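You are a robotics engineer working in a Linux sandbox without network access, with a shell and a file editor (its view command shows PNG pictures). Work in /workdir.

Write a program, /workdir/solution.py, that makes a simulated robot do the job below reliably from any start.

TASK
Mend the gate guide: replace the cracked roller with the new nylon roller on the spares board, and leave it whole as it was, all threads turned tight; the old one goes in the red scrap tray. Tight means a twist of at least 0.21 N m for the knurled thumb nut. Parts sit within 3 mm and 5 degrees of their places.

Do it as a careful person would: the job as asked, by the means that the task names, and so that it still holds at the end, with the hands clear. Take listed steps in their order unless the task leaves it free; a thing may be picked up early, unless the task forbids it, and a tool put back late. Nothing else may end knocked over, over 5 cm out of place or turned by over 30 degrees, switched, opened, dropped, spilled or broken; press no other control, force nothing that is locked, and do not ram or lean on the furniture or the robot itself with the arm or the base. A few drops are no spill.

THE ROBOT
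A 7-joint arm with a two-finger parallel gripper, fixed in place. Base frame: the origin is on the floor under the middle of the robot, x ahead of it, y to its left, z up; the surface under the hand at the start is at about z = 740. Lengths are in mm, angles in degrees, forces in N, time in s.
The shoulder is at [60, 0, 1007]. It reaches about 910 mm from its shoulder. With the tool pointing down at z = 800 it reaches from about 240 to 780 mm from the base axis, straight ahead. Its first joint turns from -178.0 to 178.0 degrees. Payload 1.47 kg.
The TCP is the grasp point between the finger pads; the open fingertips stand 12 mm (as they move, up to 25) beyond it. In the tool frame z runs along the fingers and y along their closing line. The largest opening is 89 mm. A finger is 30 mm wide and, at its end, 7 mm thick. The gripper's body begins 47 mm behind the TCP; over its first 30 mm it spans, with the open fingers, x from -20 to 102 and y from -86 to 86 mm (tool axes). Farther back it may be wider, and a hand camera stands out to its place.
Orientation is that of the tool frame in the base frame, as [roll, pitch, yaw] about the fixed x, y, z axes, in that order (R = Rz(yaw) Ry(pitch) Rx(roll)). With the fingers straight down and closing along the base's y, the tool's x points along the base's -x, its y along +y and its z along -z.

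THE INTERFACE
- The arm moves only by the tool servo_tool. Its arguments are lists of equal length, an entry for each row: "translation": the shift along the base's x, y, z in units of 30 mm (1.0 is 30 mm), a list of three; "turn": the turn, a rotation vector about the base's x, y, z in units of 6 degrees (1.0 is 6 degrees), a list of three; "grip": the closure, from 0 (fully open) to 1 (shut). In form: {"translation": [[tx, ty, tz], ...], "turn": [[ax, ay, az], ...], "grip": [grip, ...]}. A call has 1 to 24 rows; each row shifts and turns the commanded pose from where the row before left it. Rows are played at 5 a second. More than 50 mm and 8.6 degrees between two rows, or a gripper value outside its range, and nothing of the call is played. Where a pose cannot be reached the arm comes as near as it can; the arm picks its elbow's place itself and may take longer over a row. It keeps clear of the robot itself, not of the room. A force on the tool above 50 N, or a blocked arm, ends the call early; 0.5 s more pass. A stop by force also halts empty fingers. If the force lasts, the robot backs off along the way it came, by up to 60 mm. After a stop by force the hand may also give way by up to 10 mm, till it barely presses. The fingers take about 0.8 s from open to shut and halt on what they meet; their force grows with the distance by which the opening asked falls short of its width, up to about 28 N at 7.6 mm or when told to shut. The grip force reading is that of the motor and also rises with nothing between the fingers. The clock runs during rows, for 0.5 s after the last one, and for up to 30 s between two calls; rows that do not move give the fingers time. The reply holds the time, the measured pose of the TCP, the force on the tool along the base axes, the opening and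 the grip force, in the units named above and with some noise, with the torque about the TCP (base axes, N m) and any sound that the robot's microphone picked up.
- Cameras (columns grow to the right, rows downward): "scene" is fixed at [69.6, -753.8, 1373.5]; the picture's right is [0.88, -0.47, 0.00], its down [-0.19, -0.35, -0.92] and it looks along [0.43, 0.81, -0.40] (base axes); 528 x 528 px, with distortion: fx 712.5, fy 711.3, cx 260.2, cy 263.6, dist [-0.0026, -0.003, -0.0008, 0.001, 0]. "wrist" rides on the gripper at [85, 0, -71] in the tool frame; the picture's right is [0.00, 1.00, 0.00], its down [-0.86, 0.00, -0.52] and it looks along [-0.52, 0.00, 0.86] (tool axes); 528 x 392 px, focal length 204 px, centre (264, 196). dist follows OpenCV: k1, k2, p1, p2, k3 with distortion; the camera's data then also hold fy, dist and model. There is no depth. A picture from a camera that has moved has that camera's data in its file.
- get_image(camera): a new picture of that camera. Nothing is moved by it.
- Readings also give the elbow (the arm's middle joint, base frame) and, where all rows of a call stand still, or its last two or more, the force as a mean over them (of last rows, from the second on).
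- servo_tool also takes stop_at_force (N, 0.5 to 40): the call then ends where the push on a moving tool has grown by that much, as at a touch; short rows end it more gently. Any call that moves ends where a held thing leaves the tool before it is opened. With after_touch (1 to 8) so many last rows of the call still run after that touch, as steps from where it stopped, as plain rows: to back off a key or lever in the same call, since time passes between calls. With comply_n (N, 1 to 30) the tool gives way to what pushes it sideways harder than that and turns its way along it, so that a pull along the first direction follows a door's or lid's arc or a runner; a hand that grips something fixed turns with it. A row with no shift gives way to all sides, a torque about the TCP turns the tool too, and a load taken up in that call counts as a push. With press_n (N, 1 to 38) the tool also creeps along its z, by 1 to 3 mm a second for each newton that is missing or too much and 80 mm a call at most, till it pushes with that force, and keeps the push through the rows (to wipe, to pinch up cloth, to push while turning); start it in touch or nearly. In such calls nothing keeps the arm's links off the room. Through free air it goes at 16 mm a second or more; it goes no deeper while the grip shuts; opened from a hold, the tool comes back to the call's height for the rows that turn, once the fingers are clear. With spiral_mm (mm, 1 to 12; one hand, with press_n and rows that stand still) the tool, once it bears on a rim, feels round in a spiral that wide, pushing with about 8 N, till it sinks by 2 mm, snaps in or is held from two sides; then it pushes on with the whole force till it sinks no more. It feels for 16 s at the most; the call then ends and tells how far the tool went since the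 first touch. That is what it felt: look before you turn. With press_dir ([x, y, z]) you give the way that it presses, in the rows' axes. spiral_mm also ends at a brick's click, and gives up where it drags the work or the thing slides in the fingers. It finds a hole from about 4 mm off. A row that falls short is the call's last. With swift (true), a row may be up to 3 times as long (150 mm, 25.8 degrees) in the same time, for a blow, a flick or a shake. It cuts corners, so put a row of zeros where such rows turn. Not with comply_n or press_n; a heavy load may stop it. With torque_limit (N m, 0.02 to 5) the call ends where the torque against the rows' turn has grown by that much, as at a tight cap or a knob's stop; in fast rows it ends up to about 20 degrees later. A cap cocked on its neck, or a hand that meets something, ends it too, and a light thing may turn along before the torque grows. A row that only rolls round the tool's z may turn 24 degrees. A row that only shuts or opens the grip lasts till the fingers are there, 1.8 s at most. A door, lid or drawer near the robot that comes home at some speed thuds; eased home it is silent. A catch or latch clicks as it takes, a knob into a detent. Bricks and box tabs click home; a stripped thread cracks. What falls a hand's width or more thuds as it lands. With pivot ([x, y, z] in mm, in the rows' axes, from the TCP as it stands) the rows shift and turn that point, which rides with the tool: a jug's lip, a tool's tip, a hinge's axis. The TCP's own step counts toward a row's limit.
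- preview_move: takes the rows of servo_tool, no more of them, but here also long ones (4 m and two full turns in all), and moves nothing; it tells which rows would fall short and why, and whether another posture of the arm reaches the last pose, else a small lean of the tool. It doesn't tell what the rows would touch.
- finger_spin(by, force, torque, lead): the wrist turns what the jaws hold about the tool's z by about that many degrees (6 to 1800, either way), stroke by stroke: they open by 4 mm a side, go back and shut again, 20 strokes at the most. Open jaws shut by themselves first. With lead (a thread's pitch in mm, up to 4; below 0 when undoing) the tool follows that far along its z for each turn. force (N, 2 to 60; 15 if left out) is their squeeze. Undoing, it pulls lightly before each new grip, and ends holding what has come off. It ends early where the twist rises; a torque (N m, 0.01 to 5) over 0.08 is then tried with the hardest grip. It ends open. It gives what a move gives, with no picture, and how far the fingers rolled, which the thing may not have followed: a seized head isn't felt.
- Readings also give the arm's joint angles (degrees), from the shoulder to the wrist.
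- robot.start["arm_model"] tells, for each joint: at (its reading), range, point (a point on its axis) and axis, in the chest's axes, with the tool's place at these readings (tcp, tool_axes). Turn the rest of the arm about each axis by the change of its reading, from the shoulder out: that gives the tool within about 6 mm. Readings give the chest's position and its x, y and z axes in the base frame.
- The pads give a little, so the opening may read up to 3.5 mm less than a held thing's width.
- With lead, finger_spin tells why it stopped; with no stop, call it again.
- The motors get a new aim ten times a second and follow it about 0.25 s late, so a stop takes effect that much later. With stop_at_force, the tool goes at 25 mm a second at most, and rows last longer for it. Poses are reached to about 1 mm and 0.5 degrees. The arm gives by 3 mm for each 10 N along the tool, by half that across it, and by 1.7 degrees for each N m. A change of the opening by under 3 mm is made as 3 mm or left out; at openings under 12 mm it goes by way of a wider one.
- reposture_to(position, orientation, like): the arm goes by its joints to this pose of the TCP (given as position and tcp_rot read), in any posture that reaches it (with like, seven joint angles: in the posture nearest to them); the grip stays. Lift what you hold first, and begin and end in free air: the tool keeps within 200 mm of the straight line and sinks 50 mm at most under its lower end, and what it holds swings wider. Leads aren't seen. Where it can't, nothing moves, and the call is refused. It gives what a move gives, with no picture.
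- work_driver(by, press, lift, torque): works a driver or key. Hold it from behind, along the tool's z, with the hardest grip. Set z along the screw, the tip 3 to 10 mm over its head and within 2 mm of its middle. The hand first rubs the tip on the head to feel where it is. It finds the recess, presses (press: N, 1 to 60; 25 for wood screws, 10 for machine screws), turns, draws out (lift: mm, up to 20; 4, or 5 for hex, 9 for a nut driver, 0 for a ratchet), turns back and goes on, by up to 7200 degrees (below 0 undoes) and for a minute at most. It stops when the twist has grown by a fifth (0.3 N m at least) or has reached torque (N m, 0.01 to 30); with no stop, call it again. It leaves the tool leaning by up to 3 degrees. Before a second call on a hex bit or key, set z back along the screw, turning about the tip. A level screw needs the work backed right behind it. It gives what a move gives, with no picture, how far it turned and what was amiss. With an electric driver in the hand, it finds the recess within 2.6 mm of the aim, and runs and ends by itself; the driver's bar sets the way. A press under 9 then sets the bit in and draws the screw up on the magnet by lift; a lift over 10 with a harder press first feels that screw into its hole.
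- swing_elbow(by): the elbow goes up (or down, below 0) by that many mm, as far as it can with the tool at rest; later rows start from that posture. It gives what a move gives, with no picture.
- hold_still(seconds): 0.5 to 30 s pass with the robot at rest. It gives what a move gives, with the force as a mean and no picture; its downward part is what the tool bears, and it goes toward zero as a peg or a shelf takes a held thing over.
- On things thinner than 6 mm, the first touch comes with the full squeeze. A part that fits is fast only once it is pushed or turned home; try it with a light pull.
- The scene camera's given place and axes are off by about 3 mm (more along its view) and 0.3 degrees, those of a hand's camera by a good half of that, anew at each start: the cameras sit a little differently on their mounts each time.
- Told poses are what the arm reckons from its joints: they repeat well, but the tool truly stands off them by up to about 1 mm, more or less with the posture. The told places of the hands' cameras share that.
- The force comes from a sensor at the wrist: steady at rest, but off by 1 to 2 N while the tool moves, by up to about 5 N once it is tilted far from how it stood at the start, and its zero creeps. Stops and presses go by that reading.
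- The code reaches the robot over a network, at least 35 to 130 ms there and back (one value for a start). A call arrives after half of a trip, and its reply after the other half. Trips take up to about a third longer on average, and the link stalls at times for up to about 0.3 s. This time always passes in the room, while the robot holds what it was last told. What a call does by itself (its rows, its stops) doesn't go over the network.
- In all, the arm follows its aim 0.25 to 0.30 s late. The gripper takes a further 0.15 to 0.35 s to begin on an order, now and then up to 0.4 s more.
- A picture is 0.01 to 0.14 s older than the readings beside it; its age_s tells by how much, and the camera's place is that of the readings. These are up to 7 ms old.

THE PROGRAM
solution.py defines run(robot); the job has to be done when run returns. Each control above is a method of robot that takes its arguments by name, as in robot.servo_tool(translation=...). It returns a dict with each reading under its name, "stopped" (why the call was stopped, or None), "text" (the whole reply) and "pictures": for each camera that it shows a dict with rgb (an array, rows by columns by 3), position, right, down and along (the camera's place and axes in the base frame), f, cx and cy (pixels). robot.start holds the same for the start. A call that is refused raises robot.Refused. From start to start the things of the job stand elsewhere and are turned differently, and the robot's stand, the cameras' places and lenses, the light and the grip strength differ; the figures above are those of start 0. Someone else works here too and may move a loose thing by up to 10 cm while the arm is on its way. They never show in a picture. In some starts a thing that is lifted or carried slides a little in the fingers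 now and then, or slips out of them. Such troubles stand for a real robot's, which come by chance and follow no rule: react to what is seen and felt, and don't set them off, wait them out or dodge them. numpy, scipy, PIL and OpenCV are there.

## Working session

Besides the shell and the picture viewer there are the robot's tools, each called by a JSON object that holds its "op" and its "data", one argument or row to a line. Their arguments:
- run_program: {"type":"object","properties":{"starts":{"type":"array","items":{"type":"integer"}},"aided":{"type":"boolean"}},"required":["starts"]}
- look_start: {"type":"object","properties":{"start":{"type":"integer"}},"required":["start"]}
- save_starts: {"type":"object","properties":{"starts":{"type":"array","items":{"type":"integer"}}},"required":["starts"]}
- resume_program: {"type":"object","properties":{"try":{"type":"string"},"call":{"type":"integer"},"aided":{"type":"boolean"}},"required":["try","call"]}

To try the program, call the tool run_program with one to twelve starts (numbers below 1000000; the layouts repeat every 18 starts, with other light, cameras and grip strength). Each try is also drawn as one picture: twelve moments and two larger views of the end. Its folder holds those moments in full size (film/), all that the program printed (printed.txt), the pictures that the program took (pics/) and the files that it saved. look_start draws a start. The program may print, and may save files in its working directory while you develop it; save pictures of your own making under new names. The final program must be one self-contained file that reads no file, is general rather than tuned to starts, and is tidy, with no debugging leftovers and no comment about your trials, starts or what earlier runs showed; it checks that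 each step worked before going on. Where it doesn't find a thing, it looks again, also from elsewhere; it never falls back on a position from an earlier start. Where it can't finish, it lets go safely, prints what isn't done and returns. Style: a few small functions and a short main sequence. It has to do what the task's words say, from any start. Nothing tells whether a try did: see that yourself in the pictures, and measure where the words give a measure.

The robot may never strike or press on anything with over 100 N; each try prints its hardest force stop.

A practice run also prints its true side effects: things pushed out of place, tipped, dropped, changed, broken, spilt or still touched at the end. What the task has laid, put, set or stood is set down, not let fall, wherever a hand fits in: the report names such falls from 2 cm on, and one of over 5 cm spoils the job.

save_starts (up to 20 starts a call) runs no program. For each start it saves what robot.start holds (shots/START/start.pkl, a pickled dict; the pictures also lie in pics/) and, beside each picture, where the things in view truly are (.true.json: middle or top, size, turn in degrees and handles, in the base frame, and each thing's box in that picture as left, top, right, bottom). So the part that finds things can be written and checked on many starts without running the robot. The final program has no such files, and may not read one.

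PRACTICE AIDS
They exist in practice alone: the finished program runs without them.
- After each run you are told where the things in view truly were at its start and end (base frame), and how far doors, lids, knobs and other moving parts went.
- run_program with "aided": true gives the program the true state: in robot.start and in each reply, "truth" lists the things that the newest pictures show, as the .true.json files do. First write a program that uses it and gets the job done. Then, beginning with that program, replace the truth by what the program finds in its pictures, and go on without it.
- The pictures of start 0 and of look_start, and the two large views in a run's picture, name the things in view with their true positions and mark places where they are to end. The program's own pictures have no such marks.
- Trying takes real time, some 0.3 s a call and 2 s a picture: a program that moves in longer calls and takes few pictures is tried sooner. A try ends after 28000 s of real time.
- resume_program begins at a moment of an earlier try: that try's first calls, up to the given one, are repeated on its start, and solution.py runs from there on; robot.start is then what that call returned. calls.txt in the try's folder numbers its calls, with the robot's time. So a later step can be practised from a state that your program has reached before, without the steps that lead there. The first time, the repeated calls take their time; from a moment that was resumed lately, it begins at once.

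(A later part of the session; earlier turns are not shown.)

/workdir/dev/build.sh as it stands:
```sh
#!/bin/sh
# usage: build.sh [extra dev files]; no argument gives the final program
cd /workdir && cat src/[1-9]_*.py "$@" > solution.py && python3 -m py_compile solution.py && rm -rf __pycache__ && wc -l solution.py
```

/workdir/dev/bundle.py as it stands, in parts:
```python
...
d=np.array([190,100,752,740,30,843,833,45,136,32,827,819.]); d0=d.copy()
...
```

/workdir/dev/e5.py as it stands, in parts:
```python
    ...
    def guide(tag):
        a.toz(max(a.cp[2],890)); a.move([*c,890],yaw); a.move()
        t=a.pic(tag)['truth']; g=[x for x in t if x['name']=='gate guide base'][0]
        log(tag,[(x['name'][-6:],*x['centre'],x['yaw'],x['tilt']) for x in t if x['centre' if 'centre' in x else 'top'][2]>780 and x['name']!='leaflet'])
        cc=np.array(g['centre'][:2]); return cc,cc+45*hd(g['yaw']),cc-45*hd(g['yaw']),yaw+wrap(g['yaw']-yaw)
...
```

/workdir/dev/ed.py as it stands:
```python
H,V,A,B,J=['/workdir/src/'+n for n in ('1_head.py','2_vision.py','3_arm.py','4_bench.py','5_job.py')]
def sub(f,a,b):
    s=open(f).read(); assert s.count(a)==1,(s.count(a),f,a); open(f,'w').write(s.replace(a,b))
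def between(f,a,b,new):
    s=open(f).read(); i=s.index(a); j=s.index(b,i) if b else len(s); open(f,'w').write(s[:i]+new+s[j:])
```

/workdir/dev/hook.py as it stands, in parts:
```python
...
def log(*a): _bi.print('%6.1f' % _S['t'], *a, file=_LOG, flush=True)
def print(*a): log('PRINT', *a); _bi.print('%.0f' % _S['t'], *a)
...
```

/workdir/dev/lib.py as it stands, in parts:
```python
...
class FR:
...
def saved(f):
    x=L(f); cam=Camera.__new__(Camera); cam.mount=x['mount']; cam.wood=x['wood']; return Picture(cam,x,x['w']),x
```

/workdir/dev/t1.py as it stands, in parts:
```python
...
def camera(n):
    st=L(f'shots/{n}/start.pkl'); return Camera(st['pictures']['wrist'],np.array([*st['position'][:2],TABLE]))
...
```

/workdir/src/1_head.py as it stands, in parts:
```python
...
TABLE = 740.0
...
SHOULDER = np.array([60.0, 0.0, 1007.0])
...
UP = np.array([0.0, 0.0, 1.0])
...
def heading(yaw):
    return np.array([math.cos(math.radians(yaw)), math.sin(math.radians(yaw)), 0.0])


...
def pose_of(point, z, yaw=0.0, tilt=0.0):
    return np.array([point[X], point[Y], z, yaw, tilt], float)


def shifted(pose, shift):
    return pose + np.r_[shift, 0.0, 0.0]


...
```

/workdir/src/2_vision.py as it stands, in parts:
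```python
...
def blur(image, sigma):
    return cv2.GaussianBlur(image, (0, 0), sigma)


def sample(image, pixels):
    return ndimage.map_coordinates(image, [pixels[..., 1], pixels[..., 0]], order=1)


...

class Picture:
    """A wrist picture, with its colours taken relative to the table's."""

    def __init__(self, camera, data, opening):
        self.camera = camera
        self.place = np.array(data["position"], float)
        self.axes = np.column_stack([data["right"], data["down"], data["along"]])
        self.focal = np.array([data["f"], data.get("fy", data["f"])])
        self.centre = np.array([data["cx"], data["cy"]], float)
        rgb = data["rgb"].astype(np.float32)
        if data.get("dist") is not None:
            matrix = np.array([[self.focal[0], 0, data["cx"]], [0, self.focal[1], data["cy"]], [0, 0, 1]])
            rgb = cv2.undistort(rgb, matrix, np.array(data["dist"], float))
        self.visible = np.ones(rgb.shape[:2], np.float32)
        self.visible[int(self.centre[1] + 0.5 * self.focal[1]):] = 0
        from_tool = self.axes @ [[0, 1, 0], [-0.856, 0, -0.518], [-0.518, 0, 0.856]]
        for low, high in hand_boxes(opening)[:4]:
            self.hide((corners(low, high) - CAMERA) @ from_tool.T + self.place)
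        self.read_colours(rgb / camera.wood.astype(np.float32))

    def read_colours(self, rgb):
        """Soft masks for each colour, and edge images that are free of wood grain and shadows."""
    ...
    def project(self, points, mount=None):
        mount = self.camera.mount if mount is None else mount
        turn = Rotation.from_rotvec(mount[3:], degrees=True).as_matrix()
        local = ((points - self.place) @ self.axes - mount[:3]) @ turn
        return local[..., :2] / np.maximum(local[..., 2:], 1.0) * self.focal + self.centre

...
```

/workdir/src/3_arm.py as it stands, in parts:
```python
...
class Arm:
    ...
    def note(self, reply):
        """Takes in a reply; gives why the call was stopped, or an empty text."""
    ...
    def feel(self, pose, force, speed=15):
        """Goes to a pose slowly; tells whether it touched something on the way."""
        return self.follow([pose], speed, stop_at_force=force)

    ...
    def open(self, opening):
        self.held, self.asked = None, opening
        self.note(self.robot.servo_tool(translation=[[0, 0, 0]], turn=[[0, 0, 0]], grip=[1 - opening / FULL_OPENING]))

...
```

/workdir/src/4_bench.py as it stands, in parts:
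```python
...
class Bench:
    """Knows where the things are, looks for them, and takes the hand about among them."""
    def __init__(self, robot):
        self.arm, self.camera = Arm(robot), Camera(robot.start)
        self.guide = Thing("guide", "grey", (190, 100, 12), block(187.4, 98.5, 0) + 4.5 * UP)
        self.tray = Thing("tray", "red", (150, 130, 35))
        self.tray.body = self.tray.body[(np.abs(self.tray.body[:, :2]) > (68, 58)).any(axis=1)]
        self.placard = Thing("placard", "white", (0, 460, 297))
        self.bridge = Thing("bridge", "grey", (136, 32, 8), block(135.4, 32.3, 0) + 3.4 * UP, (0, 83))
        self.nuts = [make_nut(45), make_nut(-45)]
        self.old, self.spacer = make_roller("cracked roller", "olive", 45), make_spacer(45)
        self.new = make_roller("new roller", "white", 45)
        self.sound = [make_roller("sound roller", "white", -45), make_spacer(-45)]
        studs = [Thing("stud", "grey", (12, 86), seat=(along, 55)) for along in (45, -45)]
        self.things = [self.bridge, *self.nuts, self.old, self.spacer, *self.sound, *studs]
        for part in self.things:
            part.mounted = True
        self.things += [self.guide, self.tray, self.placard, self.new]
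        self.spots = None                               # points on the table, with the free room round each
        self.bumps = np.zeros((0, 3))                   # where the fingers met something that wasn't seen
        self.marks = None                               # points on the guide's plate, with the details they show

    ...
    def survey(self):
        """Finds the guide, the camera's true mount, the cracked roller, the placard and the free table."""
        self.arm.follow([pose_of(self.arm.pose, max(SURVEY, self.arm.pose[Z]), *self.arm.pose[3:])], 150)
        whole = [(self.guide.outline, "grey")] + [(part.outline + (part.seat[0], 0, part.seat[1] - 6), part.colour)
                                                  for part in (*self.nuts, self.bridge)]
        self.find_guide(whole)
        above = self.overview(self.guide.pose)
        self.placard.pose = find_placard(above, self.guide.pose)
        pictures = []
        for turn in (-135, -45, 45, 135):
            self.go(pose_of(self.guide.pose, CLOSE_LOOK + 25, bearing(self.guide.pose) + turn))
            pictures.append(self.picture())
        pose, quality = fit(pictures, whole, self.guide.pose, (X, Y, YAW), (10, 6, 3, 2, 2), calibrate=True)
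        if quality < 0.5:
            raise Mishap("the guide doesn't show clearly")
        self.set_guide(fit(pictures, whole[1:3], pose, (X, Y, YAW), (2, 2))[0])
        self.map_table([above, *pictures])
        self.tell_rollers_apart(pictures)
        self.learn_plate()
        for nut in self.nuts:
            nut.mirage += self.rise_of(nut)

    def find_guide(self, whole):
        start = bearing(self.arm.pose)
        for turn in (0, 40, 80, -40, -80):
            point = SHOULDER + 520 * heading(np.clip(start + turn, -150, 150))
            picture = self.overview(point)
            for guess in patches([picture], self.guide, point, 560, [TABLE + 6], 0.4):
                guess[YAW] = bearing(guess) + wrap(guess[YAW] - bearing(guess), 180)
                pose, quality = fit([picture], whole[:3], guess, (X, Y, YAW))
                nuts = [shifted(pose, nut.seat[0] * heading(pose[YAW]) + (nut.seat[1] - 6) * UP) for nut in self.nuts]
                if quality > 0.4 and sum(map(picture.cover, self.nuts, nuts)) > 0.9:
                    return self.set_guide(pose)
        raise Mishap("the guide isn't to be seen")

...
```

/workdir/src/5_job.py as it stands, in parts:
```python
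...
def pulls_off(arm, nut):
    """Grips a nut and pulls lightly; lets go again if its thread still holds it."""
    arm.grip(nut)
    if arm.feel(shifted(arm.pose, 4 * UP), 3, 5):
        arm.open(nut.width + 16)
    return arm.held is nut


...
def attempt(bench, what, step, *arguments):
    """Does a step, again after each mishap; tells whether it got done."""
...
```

View /tmp/o.png

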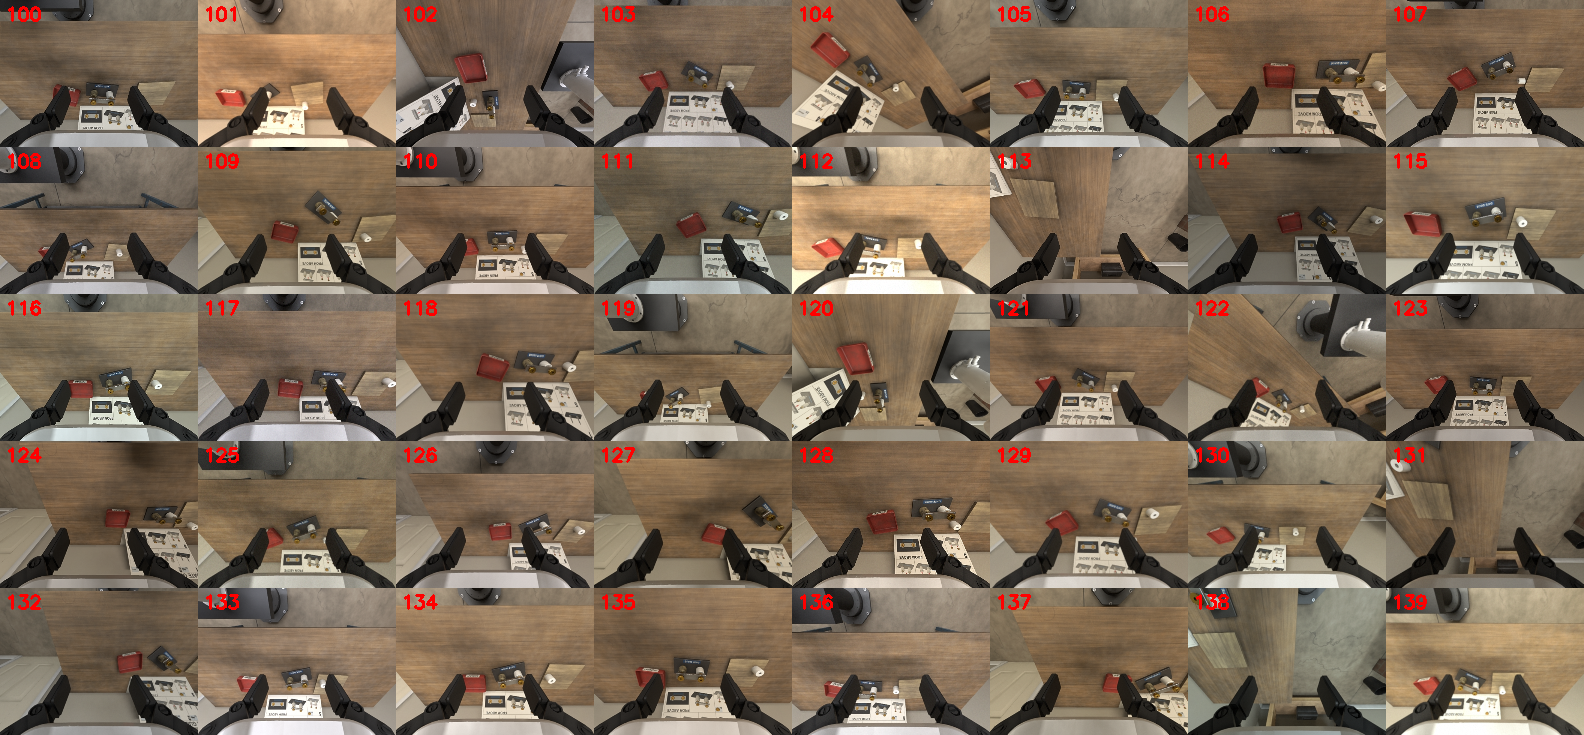

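```bash
cd /workdir && for s in 21 22 29 32; do echo == $s; grep -a -B1 -A2 "servo_ [0-9]* 3 " runs/021_start$s/log.txt | sed 's/  */ /g' | cut -c1-190; done
```

```text
== 21
 549.2 #111 servo_ 1 [531.9, 217.1, 863.1] [-179.9, 0.1, 71.1] F [-0.6, -0.3, -0.1] Mz 0.05 w 29.6 j [29, -12, -38] 
 550.6 #112 servo_ 4 3 [531.9, 217.1, 863.1] [-179.9, 0.1, 71.1] F [-0.5, -0.3, -0.3] Mz 0.05 w 29.6 j [29, -12, -38] stopped in row 4: the force on the tool changed by as much as was asked;
 552.0 #113 servo_ 1 [531.9, 217.1, 863.1] [-179.9, 0.1, 71.1] F [-0.1, -0.3, -0.4] Mz 0.01 w 45.6 j [29, -12, -38] 
 587.5 #114 finger 0 [532.6, 215.4, 870.3] [-179.9, 0.0, -139.3] F [0.1, -0.3, -1.0] Mz 0.02 w 29.6 j [60, -30, -176] -330.0 it has come off its thread and is still held
== 22
 567.6 #120 servo_ 1 [521.6, 206.4, 863.1] [179.9, 0.0, 74.5] F [-2.4, 0.7, 0.0] Mz -0.01 w 29.5 j [25, -8, -44] 
 568.8 #121 servo_ 4 3 [521.6, 206.4, 863.2] [179.9, -0.1, 74.5] F [-0.6, 0.9, -0.4] Mz 0.01 w 29.5 j [25, -8, -44] stopped in row 3: the force on the tool changed by as much as was asked; t
 570.0 #122 servo_ 1 [522.0, 206.1, 863.3] [179.9, -0.1, 74.5] F [0.0, 0.4, -0.8] Mz 0.0 w 46.4 j [25, -8, -44] 
 604.4 #123 finger 0 [521.6, 206.1, 863.6] [-180.0, 0.2, 134.4] F [0.0, 0.4, -0.4] Mz 0.0 w 45.4 j [34, -12, -101] -200.0 it turns too hard, or the strokes slip, at about 0.43 N m
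--
 613.6 #130 servo_ 1 [521.7, 205.9, 862.5] [-180.0, -0.1, 74.1] F [-1.1, 1.1, -0.3] Mz -0.01 w 29.5 j [26, -9, -44] 
 614.8 #131 servo_ 4 3 [522.0, 206.0, 862.9] [179.9, -0.1, 74.2] F [-0.7, 0.4, -0.6] Mz 0.0 w 29.5 j [26, -9, -44] stopped in row 3: the force on the tool changed by as much as was asked; th
 616.2 #132 servo_ 1 [522.1, 206.0, 862.9] [179.9, -0.1, 74.2] F [-0.1, 0.6, -0.5] Mz 0.0 w 46.4 j [26, -9, -44] 
 651.8 #133 finger 0 [522.2, 206.0, 868.7] [180.0, -0.1, -146.0] F [-0.1, 0.4, -1.1] Mz 0.0 w 29.2 j [51, -20, -176] -320.0 it has come off its thread and is still held
== 29
 552.1 #124 servo_ 1 [640.1, 193.7, 862.7] [-179.7, -0.3, -54.1] F [-2.3, -1.3, 0.8] Mz 0.01 w 30.1 j [-6, 4, 70] 
 553.3 #125 servo_ 4 3 [640.5, 193.9, 863.2] [-179.9, 0.2, -54.0] F [-0.1, -0.1, 0.6] Mz 0.0 w 30.1 j [-6, 4, 70] stopped in row 3: the force on the tool changed by as much as was asked; the
 554.5 #126 servo_ 1 [640.4, 193.8, 863.0] [-179.9, 0.2, -54.0] F [-0.1, -0.1, 0.7] Mz 0.01 w 45.5 j [-6, 4, 70] 
 564.4 #127 finger 0 [640.9, 193.8, 868.5] [180.0, 0.3, -164.0] F [-0.2, -0.2, -0.3] Mz 0.01 w 30.1 j [38, -26, -162] -250.0 it has come off its thread and is still held
== 32
 569.1 #124 servo_ 1 [498.7, -412.5, 863.0] [179.9, 0.3, 25.9] F [0.0, 1.2, 0.4] Mz -0.02 w 29.7 j [-4, 2, -70] 
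 570.4 #125 servo_ 4 3 [498.7, -412.5, 863.1] [179.9, 0.3, 25.9] F [0.6, 0.2, 0.1] Mz -0.01 w 29.7 j [-4, 2, -70] stopped in row 4: the force on the tool changed by as much as was asked; the
 571.6 #126 servo_ 1 [498.7, -412.5, 863.2] [179.9, 0.3, 25.9] F [0.7, 0.0, 0.2] Mz 0.01 w 45.6 j [-4, 2, -70] 
 581.3 #127 finger 0 [499.3, -412.7, 868.1] [-179.7, 0.3, 136.1] F [0.6, -0.1, -0.2] Mz 0.01 w 29.7 j [16, -10, -173] -110.0 it has come off its thread and is still held
```

```bash
cd /workdir && cat dev/e8.py | tail -12; cat > dev/e10.py <<'E'
class Camera:
    def __init__(s, start): s.mount=np.zeros(6); s.wood=np.ones(3)
def run(robot):
    b=Bench(robot); arm=b.arm; f=open('e8.txt','w'); np.set_printoptions(precision=2,suppress=True)
    def truth():
        r=robot.get_image(camera='wrist'); return [(t['centre'],t['yaw'],t['tilt']) for t in r['truth'] if 'nut' in t['name'] or 'base' in t['name']]
    def P(*a): print(*a,file=f,flush=True)
    def step(t=(0,0,0),a=0,g=1,**k):
        rep=robot.servo_tool(translation=[list(np.array(t)/30),[0,0,0]],turn=[[0,0,a/6],[0,0,0]],grip=[g]*2,**k); arm.note(rep)
        return (rep['position'],rep['tcp_rot'][2],rep['wrist_force'],rep['moment'],rep['gripper_width'],rep['stopped'])
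    P(arm.pose,truth())
    for i in range(7): P('up',step(t=(0,0,0.8)))
    P(truth())
E
dev/build.sh dev/e10.py; sed -n 118,124p runs/021_start22/calls.txt | cut -c1-200
```

```text
        r=robot.get_image(camera='scene'); return [(t['centre'],t['yaw']) for t in r['truth'] if 'nut' in t['name'] or 'base' in t['name']]
    def mz(): return round(np.mean([robot.hold_still(seconds=0.5)['moment'][2] for _ in range(3)]),3)
    nut=b.nuts[1]
    print('before',truth(),file=f,flush=True); reach_round(b,nut); print('open',mz(),file=f); arm.open(0); print('shut',mz(),arm.opening,file=f); out=[]
    for i in range(14):
        rep=robot.servo_tool(translation=[[0,0,0]]*2,turn=[[0,0,0.3/6],[0,0,0]],grip=[1]*2); arm.note(rep)
        out.append((rep['tcp_rot'][2],rep['moment'][2],rep['finger_force']))
    print(out,file=f,flush=True); arm.open(48); print('open',mz(),file=f); withdraw(b); print('after',truth(),file=f,flush=True)
    nut=b.nuts[0]
    for tq in (0.3,0.4,0.6):
        reach_round(b,nut); rep=robot.finger_spin(by=180,lead=1.25,force=25,torque=tq); arm.note(rep); arm.asked=arm.opening
        print(tq,rep['text'],file=f); withdraw(b); print('after',truth(),file=f,flush=True)
1132 solution.py
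118 565.3 s servo_tool
119 566.2 s servo_tool
120 567.6 s servo_tool
121 568.8 s servo_tool
122 570.0 s servo_tool
123 604.4 s finger_spin
124 605.5 s servo_tool
```

{"op": "resume_program", "data": {
  "try": "021_start22",
  "call": 120,
  "aided": true
}}

```text
start 22: the program ran to its end; ended at 575 s after 9 calls; force stops 0; side effects: guide nut1 is still touched; picture: runs/024_start22/film.png
truly, at the start (base frame, mm): gate guide base middle [534.0, 249.0, 789.0], turned -106.0 degrees; nylon roller middle [547.0, 293.0, 786.0], turned -106.0 degrees; roller spacer middle [547.0, 293.0, 812.0], turned -106.0 degrees; nylon roller middle [518.0, 543.0, 775.0], turned 48.0 degrees; roller spacer middle [522.0, 206.0, 812.0], turned -106.0 degrees; guide bridge middle [534.0, 249.0, 823.0], turned -106.0 degrees; knurled thumb nut middle [547.0, 293.0, 835.0], turned -106.0 degrees; knurled thumb nut middle [522.0, 206.0, 835.0], turned -106.0 degrees; cracked roller middle [522.0, 206.0, 786.0], turned -106.0 degrees; guide scrap top [576.0, -35.0, 744.0], turned -71.0 degrees; red scrap tray middle [576.0, -35.0, 757.0], turned -71.0 degrees; leaflet middle [800.0, 260.0, 873.0], turned -90.0 degrees; spares board middle [590.0, 520.0, 747.0], turned -90.0 degrees
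truly, at the end (base frame, mm): gate guide base middle [534.0, 249.0, 789.0], turned -106.0 degrees; nylon roller middle [546.0, 292.0, 786.0], turned -106.0 degrees; roller spacer middle [546.0, 292.0, 812.0], turned -106.0 degrees; nylon roller middle [518.0, 543.0, 775.0], turned 48.0 degrees; roller spacer middle [522.0, 206.0, 812.0], turned -106.0 degrees; guide bridge middle [534.0, 249.0, 823.0], turned -106.0 degrees; knurled thumb nut middle [423.0, 393.0, 748.0], turned 1.0 degrees; knurled thumb nut middle [522.0, 206.0, 848.0], turned -43.0 degrees; cracked roller middle [522.0, 206.0, 786.0], turned -106.0 degrees; red scrap tray middle [576.0, -35.0, 757.0], turned -71.0 degrees; leaflet middle [800.0, 260.0, 873.0], turned -90.0 degrees; spares board middle [590.0, 520.0, 747.0], turned -90.0 degrees
```

```bash
cd /workdir && cat runs/022_start22/e8.txt
```

```text
cat: runs/022_start22/e8.txt: No such file or directory
```

```bash
cd /workdir && cat runs/024_start22/e8.txt; ls runs | tail -5
```

```text
[521.8 206.3 863.1  74.5   0. ] [([534.0, 249.0, 789.0], -106.0, 0), ([423.0, 393.0, 748.0], 1.0, 0), ([522.0, 206.0, 842.0], -43.0, 0)]
up ([521.8, 206.3, 863.1], 74.5, [-2.5, 0.9, 0.0], [-0.07, 0.05, 0.0], 29.5, None)
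up ([521.8, 206.3, 863.2], 74.5, [-0.9, 2.6, -2.6], [-0.05, 0.05, 0.0], 29.5, None)
up ([521.8, 205.8, 865.3], 74.5, [-1.1, 1.8, -1.2], [0.02, 0.1, 0.0], 29.5, None)
up ([522.0, 205.7, 866.0], 74.4, [0.3, 0.1, -1.2], [-0.01, 0.06, 0.0], 29.5, None)
up ([522.1, 206.1, 866.9], 74.5, [0.3, 0.3, -1.1], [-0.03, 0.07, 0.0], 29.5, None)
up ([522.0, 205.9, 867.6], 74.5, [0.0, 0.2, -1.1], [-0.03, 0.0, 0.0], 29.5, None)
up ([522.1, 206.1, 868.7], 74.5, [0.1, 0.2, -1.1], [-0.04, 0.02, 0.0], 29.5, None)
[([534.0, 249.0, 789.0], -106.0, 0), ([423.0, 393.0, 748.0], 1.0, 0), ([522.0, 206.0, 848.0], -43.0, 0)]
021_start29
021_start31
021_start32
021_start33
024_start22
```

```bash
cd /workdir && grep -n finger runs/021_start22/calls.txt | head -3; sed -i 's/    for i in range(7): P(.up.,step(t=(0,0,0.8)))/    arm.open(0)\n    for i in range(12): P("up",step(t=(0,0,1)))/' dev/e10.py && dev/build.sh dev/e10.py
```

```text
49:49 140.1 s finger_spin
58:58 219.3 s finger_spin
68:68 284.8 s finger_spin
1133 solution.py
```

{"op": "resume_program", "data": {
  "try": "021_start22",
  "call": 48,
  "aided": true
}}

```text
start 22: the program ran to its end; ended at 86 s after 15 calls; force stops 0; side effects: guide nut0 is still touched; picture: runs/025_start22/film.png
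truly, at the start (base frame, mm): gate guide base middle [534.0, 249.0, 789.0], turned -106.0 degrees; nylon roller middle [547.0, 293.0, 786.0], turned -106.0 degrees; roller spacer middle [547.0, 293.0, 812.0], turned -106.0 degrees; nylon roller middle [518.0, 543.0, 775.0], turned 48.0 degrees; roller spacer middle [522.0, 206.0, 812.0], turned -106.0 degrees; guide bridge middle [534.0, 249.0, 823.0], turned -106.0 degrees; knurled thumb nut middle [547.0, 293.0, 835.0], turned -106.0 degrees; knurled thumb nut middle [522.0, 206.0, 835.0], turned -106.0 degrees; cracked roller middle [522.0, 206.0, 786.0], turned -106.0 degrees; guide scrap top [576.0, -35.0, 744.0], turned -71.0 degrees; red scrap tray middle [576.0, -35.0, 757.0], turned -71.0 degrees; leaflet middle [800.0, 260.0, 873.0], turned -90.0 degrees; spares board middle [590.0, 520.0, 747.0], turned -90.0 degrees
truly, at the end (base frame, mm): gate guide base middle [534.0, 250.0, 791.0], turned -106.0 degrees; nylon roller middle [546.0, 293.0, 790.0], turned -106.0 degrees; roller spacer middle [546.0, 292.0, 816.0], turned -106.0 degrees; nylon roller middle [518.0, 543.0, 775.0], turned 48.0 degrees; roller spacer middle [522.0, 206.0, 813.0], turned -106.0 degrees; guide bridge middle [534.0, 249.0, 825.0], turned -106.0 degrees; knurled thumb nut middle [546.0, 292.0, 839.0], turned -106.0 degrees; knurled thumb nut middle [522.0, 205.0, 836.0], turned -106.0 degrees; cracked roller middle [522.0, 206.0, 787.0], turned -106.0 degrees; leaflet middle [800.0, 260.0, 873.0], turned -90.0 degrees; spares board middle [590.0, 520.0, 747.0], turned -90.0 degrees; red scrap tray middle [576.0, -35.0, 757.0], turned -71.0 degrees
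```

```bash
cd /workdir && cat $(ls -d runs/* | tail -1)/e8.txt
```

```text
[547.7 292.5 855.3  74.1   0.1] [([534.0, 249.0, 789.0], -106.0, 0), ([547.0, 293.0, 835.0], -106.0, 0), ([522.0, 206.0, 835.0], -106.0, 0)]
up ([546.6, 292.6, 855.8], 74.1, [-3.2, 0.9, -1.4], [0.03, 0.01, -0.01], 29.9, None)
up ([546.6, 292.6, 855.8], 74.1, [-2.4, -0.1, -3.8], [0.03, 0.01, 0.02], 29.9, None)
up ([546.6, 292.6, 855.8], 74.1, [-2.3, 1.6, -5.7], [0.0, -0.04, -0.01], 29.9, None)
up ([546.6, 292.6, 855.8], 74.1, [-2.0, 0.2, -9.7], [0.04, -0.01, -0.01], 29.9, None)
up ([546.6, 292.6, 855.8], 74.1, [-2.0, -0.3, -13.3], [0.03, 0.03, -0.02], 29.9, None)
up ([546.6, 292.6, 855.8], 74.1, [-0.9, -0.5, -16.0], [0.02, 0.02, -0.03], 29.9, None)
up ([546.6, 292.5, 855.9], 74.1, [0.4, -0.5, -18.2], [0.03, 0.02, -0.02], 29.9, None)
up ([546.0, 292.6, 856.2], 74.2, [0.4, -1.2, -18.6], [0.01, 0.09, 0.02], 29.9, None)
up ([546.1, 292.1, 857.0], 74.2, [-0.5, -0.2, -18.6], [-0.01, 0.05, -0.01], 29.9, None)
up ([546.2, 292.1, 857.1], 74.1, [-0.3, -1.5, -19.2], [-0.04, 0.06, 0.0], 29.9, None)
up ([545.5, 291.8, 858.5], 74.2, [-0.6, -1.8, -19.5], [-0.08, -0.03, 0.03], 29.9, None)
up ([545.6, 292.0, 859.8], 74.2, [-0.8, -2.0, -19.5], [-0.1, -0.03, -0.01], 29.9, None)
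[([534.0, 250.0, 791.0], -106.0, 2), ([546.0, 292.0, 839.0], -106.0, 2), ([522.0, 205.0, 836.0], -106.0, 2)]
```

```bash
cd /workdir && python3 - <<'E'
exec(open('dev/ed.py').read())
sub(J,'arm.feel(shifted(arm.pose, 4 * UP), 3, 5)','arm.feel(shifted(arm.pose, 6 * UP), 8, 5)')
E
cat > dev/t10.py <<'E'
exec(open('/workdir/dev/lib.py').read())
import json
def est(rgb, vis):
    c = blur(rgb.astype(np.float32), 2)[vis > 0] + 1
    c = c[c.mean(axis=1) > 40]
    c /= c.mean(axis=1, keepdims=True)
    c = c[c[:, 1] > 0.9]
    warm = c[:, 0] - c[:, 2]
    w = np.median(c[warm > np.percentile(warm, 75)], axis=0)
    for _ in range(3): w = np.median(c[np.abs(c - w).max(axis=1) < 0.05], axis=0)
    return w
def ring(pic, rgb, g):
    pts = np.array([pose_of(g, TABLE)[:3] + r * heading(a) for r in range(130, 230, 10) for a in range(0, 360, 4)])
    px = pic.project(pts); ok = sample(pic.visible, px) > .9
    if ok.sum() < 100: return None
    col, row = px[ok].round().astype(int).T
    c = blur(rgb.astype(np.float32), 1.5)[row, col] + 1; l=np.median(c.mean(1)); c /= c.mean(axis=1, keepdims=True); w = np.ones(3)
    for s in (1, .08, .05): w = np.median(c[np.abs(c - w).max(axis=1) < s], axis=0)
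    return w, l
G={}
for n in list(range(18))+list(range(100,140)):
    s=FR(n).start; c=Camera(s); d=s['pictures']['wrist']; pic=Picture(c,d,s['gripper_width'])
    T=json.load(open(f'shots/{n}/pics/000_scene.true.json')); T=T if isinstance(T,list) else T.get('things',T)
    g=[t for t in T if 'base' in t['name']][0]['centre']; r=ring(pic,d['rgb'],g); e=est(d['rgb'],pic.visible)
    if r is None: print(n,e,'none'); continue
    print(n,'ring',r[0],'L%.0f'%r[1],'old %.2f new %.2f'%((c.wood-r[0])@[1,0,-1],(e-r[0])@[1,0,-1]),end='\n' if n%2 else ' | ')
E
python3 dev/t10.py
```

```text
0 ring [1.23 1.02 0.75] L85 old -0.01 new -0.01 | 1 ring [1.31 0.99 0.71] L98 old -0.00 new 0.00
2 ring [1.21 1.01 0.77] L100 old -0.02 new -0.03 | 3 ring [1.2  1.02 0.78] L112 old -0.02 new -0.00
4 ring [1.21 1.   0.79] L99 old -0.02 new 0.00 | 5 ring [1.19 1.02 0.79] L79 old -0.01 new -0.00
6 ring [1.24 1.01 0.75] L76 old -0.01 new -0.00 | 7 ring [1.21 1.01 0.78] L99 old -0.00 new 0.00
8 ring [1.22 1.01 0.76] L92 old -0.01 new -0.00 | 9 ring [1.27 0.99 0.74] L138 old -0.02 new -0.00
10 ring [1.28 0.99 0.73] L94 old -0.01 new 0.00 | 11 ring [1.23 1.02 0.76] L114 old -0.02 new 0.00
12 ring [1.27 1.   0.73] L91 old 0.00 new -0.01 | 13 ring [1.24 1.   0.77] L111 old -0.02 new -0.00
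14 ring [1.29 1.   0.71] L107 old -0.02 new -0.01 | 15 ring [1.22 1.02 0.77] L96 old -0.02 new -0.00
16 ring [1.22 1.01 0.76] L93 old -0.02 new -0.00 | 17 ring [1.19 1.02 0.8 ] L97 old -0.01 new 0.00
100 ring [1.19 1.   0.81] L92 old -0.02 new -0.00 | 101 ring [1.32 0.99 0.7 ] L137 old -0.00 new -0.00
102 ring [1.19 0.99 0.82] L101 old -0.03 new -0.01 | 103 ring [1.2 1.  0.8] L92 old -0.01 new -0.00
104 ring [1.27 1.   0.73] L100 old -0.02 new -0.01 | 105 ring [1.19 1.01 0.79] L100 old 0.00 new 0.01
106 ring [1.29 1.   0.71] L97 old -0.02 new -0.01 | 107 ring [1.25 1.   0.75] L91 old -0.02 new 0.00
108 ring [1.2 1.  0.8] L99 old -0.21 new 0.01 | 109 ring [1.24 1.01 0.74] L98 old -0.02 new 0.00
110 ring [1.27 0.99 0.74] L99 old -0.01 new 0.00 | 111 ring [1.16 1.02 0.81] L97 old -0.02 new -0.00
112 ring [1.26 1.01 0.73] L140 old 0.00 new -0.00 | 113 ring [1.24 1.   0.77] L90 old -0.00 new -0.00
114 ring [1.22 1.01 0.77] L62 old -0.02 new -0.00 | 115 ring [1.18 1.02 0.8 ] L108 old -0.01 new -0.00
116 ring [1.16 1.03 0.81] L106 old -0.02 new -0.00 | 117 ring [1.18 0.99 0.82] L107 old -0.02 new 0.00
118 ring [1.24 1.   0.77] L97 old -0.02 new -0.00 | 119 ring [1.23 1.01 0.75] L105 old -0.18 new 0.01
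120 ring [1.22 1.01 0.76] L111 old -0.02 new -0.01 | 121 ring [1.25 1.   0.75] L94 old -0.00 new 0.00
122 ring [1.24 1.01 0.75] L104 old -0.20 new 0.01 | 123 ring [1.25 1.   0.75] L87 old 0.00 new 0.01
124 ring [1.26 1.   0.74] L78 old -0.02 new -0.00 | 125 ring [1.23 1.02 0.75] L102 old -0.01 new 0.00
126 ring [1.22 1.   0.78] L103 old -0.01 new 0.01 | 127 ring [1.27 1.01 0.72] L91 old -0.01 new -0.00
128 ring [1.26 1.   0.74] L100 old -0.02 new 0.00 | 129 ring [1.24 1.01 0.75] L102 old -0.02 new -0.01
130 ring [1.22 1.02 0.76] L102 old -0.00 new -0.01 | 131 ring [1.22 1.01 0.77] L81 old -0.01 new -0.01
132 ring [1.2  1.01 0.8 ] L84 old 0.00 new -0.00 | 133 ring [1.19 1.   0.81] L120 old -0.00 new -0.00
134 ring [1.24 1.   0.76] L109 old -0.02 new -0.00 | 135 ring [1.25 1.   0.75] L91 old -0.02 new -0.01
136 ring [1.2 1.  0.8] L101 old 0.01 new 0.00 | 137 ring [1.26 1.01 0.73] L103 old -0.00 new 0.00
138 ring [1.14 1.03 0.82] L96 old -0.00 new -0.00 | 139 ring [1.23 1.02 0.75] L131 old -0.01 new -0.01
```

```bash
cd /workdir && python3 - <<'E'
exec(open('dev/ed.py').read())
between(V,'class Camera:','class Picture:','''def table_colour(rgb):
    """The shares of red, green and blue in the table, which is the warmest large area short of red."""
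    colours = blur(rgb, 2).reshape(-1, 3)
    colours = colours[colours.mean(axis=1) > 40]
    colours /= colours.mean(axis=1, keepdims=True)
    colours = colours[colours[:, 1] > 0.9]
    warmth = colours @ (1, 0, -1)
    colour = np.median(colours[warmth >= np.percentile(warmth, 80)], axis=0)
    for _ in range(3):
        colour = np.median(colours[np.abs(colours - colour).max(axis=1) < 0.05], axis=0)
    return colour


class Camera:
    """What is learnt about the wrist camera."""

    def __init__(self):
        self.mount = np.zeros(6)        # shift (mm) and turn (degrees) in its own axes
        self.wood = None                # the table's colour; while None, the next picture gives it


''')
sub(V,'''        self.read_colours(rgb / camera.wood.astype(np.float32))
''','''        if camera.wood is None:
            camera.wood = table_colour(rgb)
        self.read_colours(rgb / camera.wood)
''')
sub(B,'Camera(robot.start)','Camera()')
sub(B,'''        self.find_guide(whole)
        above''','''        self.find_guide(whole)
        self.camera.wood = None
        above''')
sub(B,'''        for turn in (0, 40, 80, -40, -80):
            point = SHOULDER + 520 * heading(np.clip(start + turn, -150, 150))
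            picture''','''        for turn in (0, -40, 40, -80, 80, -120):
            point = SHOULDER + 520 * heading(np.clip(start + turn * math.copysign(1, start), -130, 130))
            self.camera.wood = None
            picture''')
E
sed -i 's/cam=Camera.__new__(Camera);/cam=Camera();/' dev/lib.py
sed -i 's/c=Camera(s); /c=Camera(); /; s/e=est(d\[.rgb.\],pic.visible)/e=c.wood/' dev/t10.py; python3 dev/t10.py | grep -o "new -*[0-9.]*" | sort | uniq -c
cat > dev/surv.py <<'E'


def _run(robot):
    b = Bench(robot)
    for step in [("guide", Bench.survey), ("tray", Bench.find_tray), ("new", Bench.find, b.new)]:
        if not attempt(b, *step): return print('FAILED')
    robot.get_image(camera='wrist')
    log('END guide', b.guide.pose, 'old', b.old.pose, 'tray', b.tray.pose, 'new', b.new.pose, 'placard', b.placard.pose)
E
dev/build.sh dev/hook.py dev/surv.py; grep -n "Camera(" dev/t9.py
```

```text
      9 new -0.00
      1 new -0.01
      1 new -0.02
     25 new 0.00
     22 new 0.01
1203 solution.py
```

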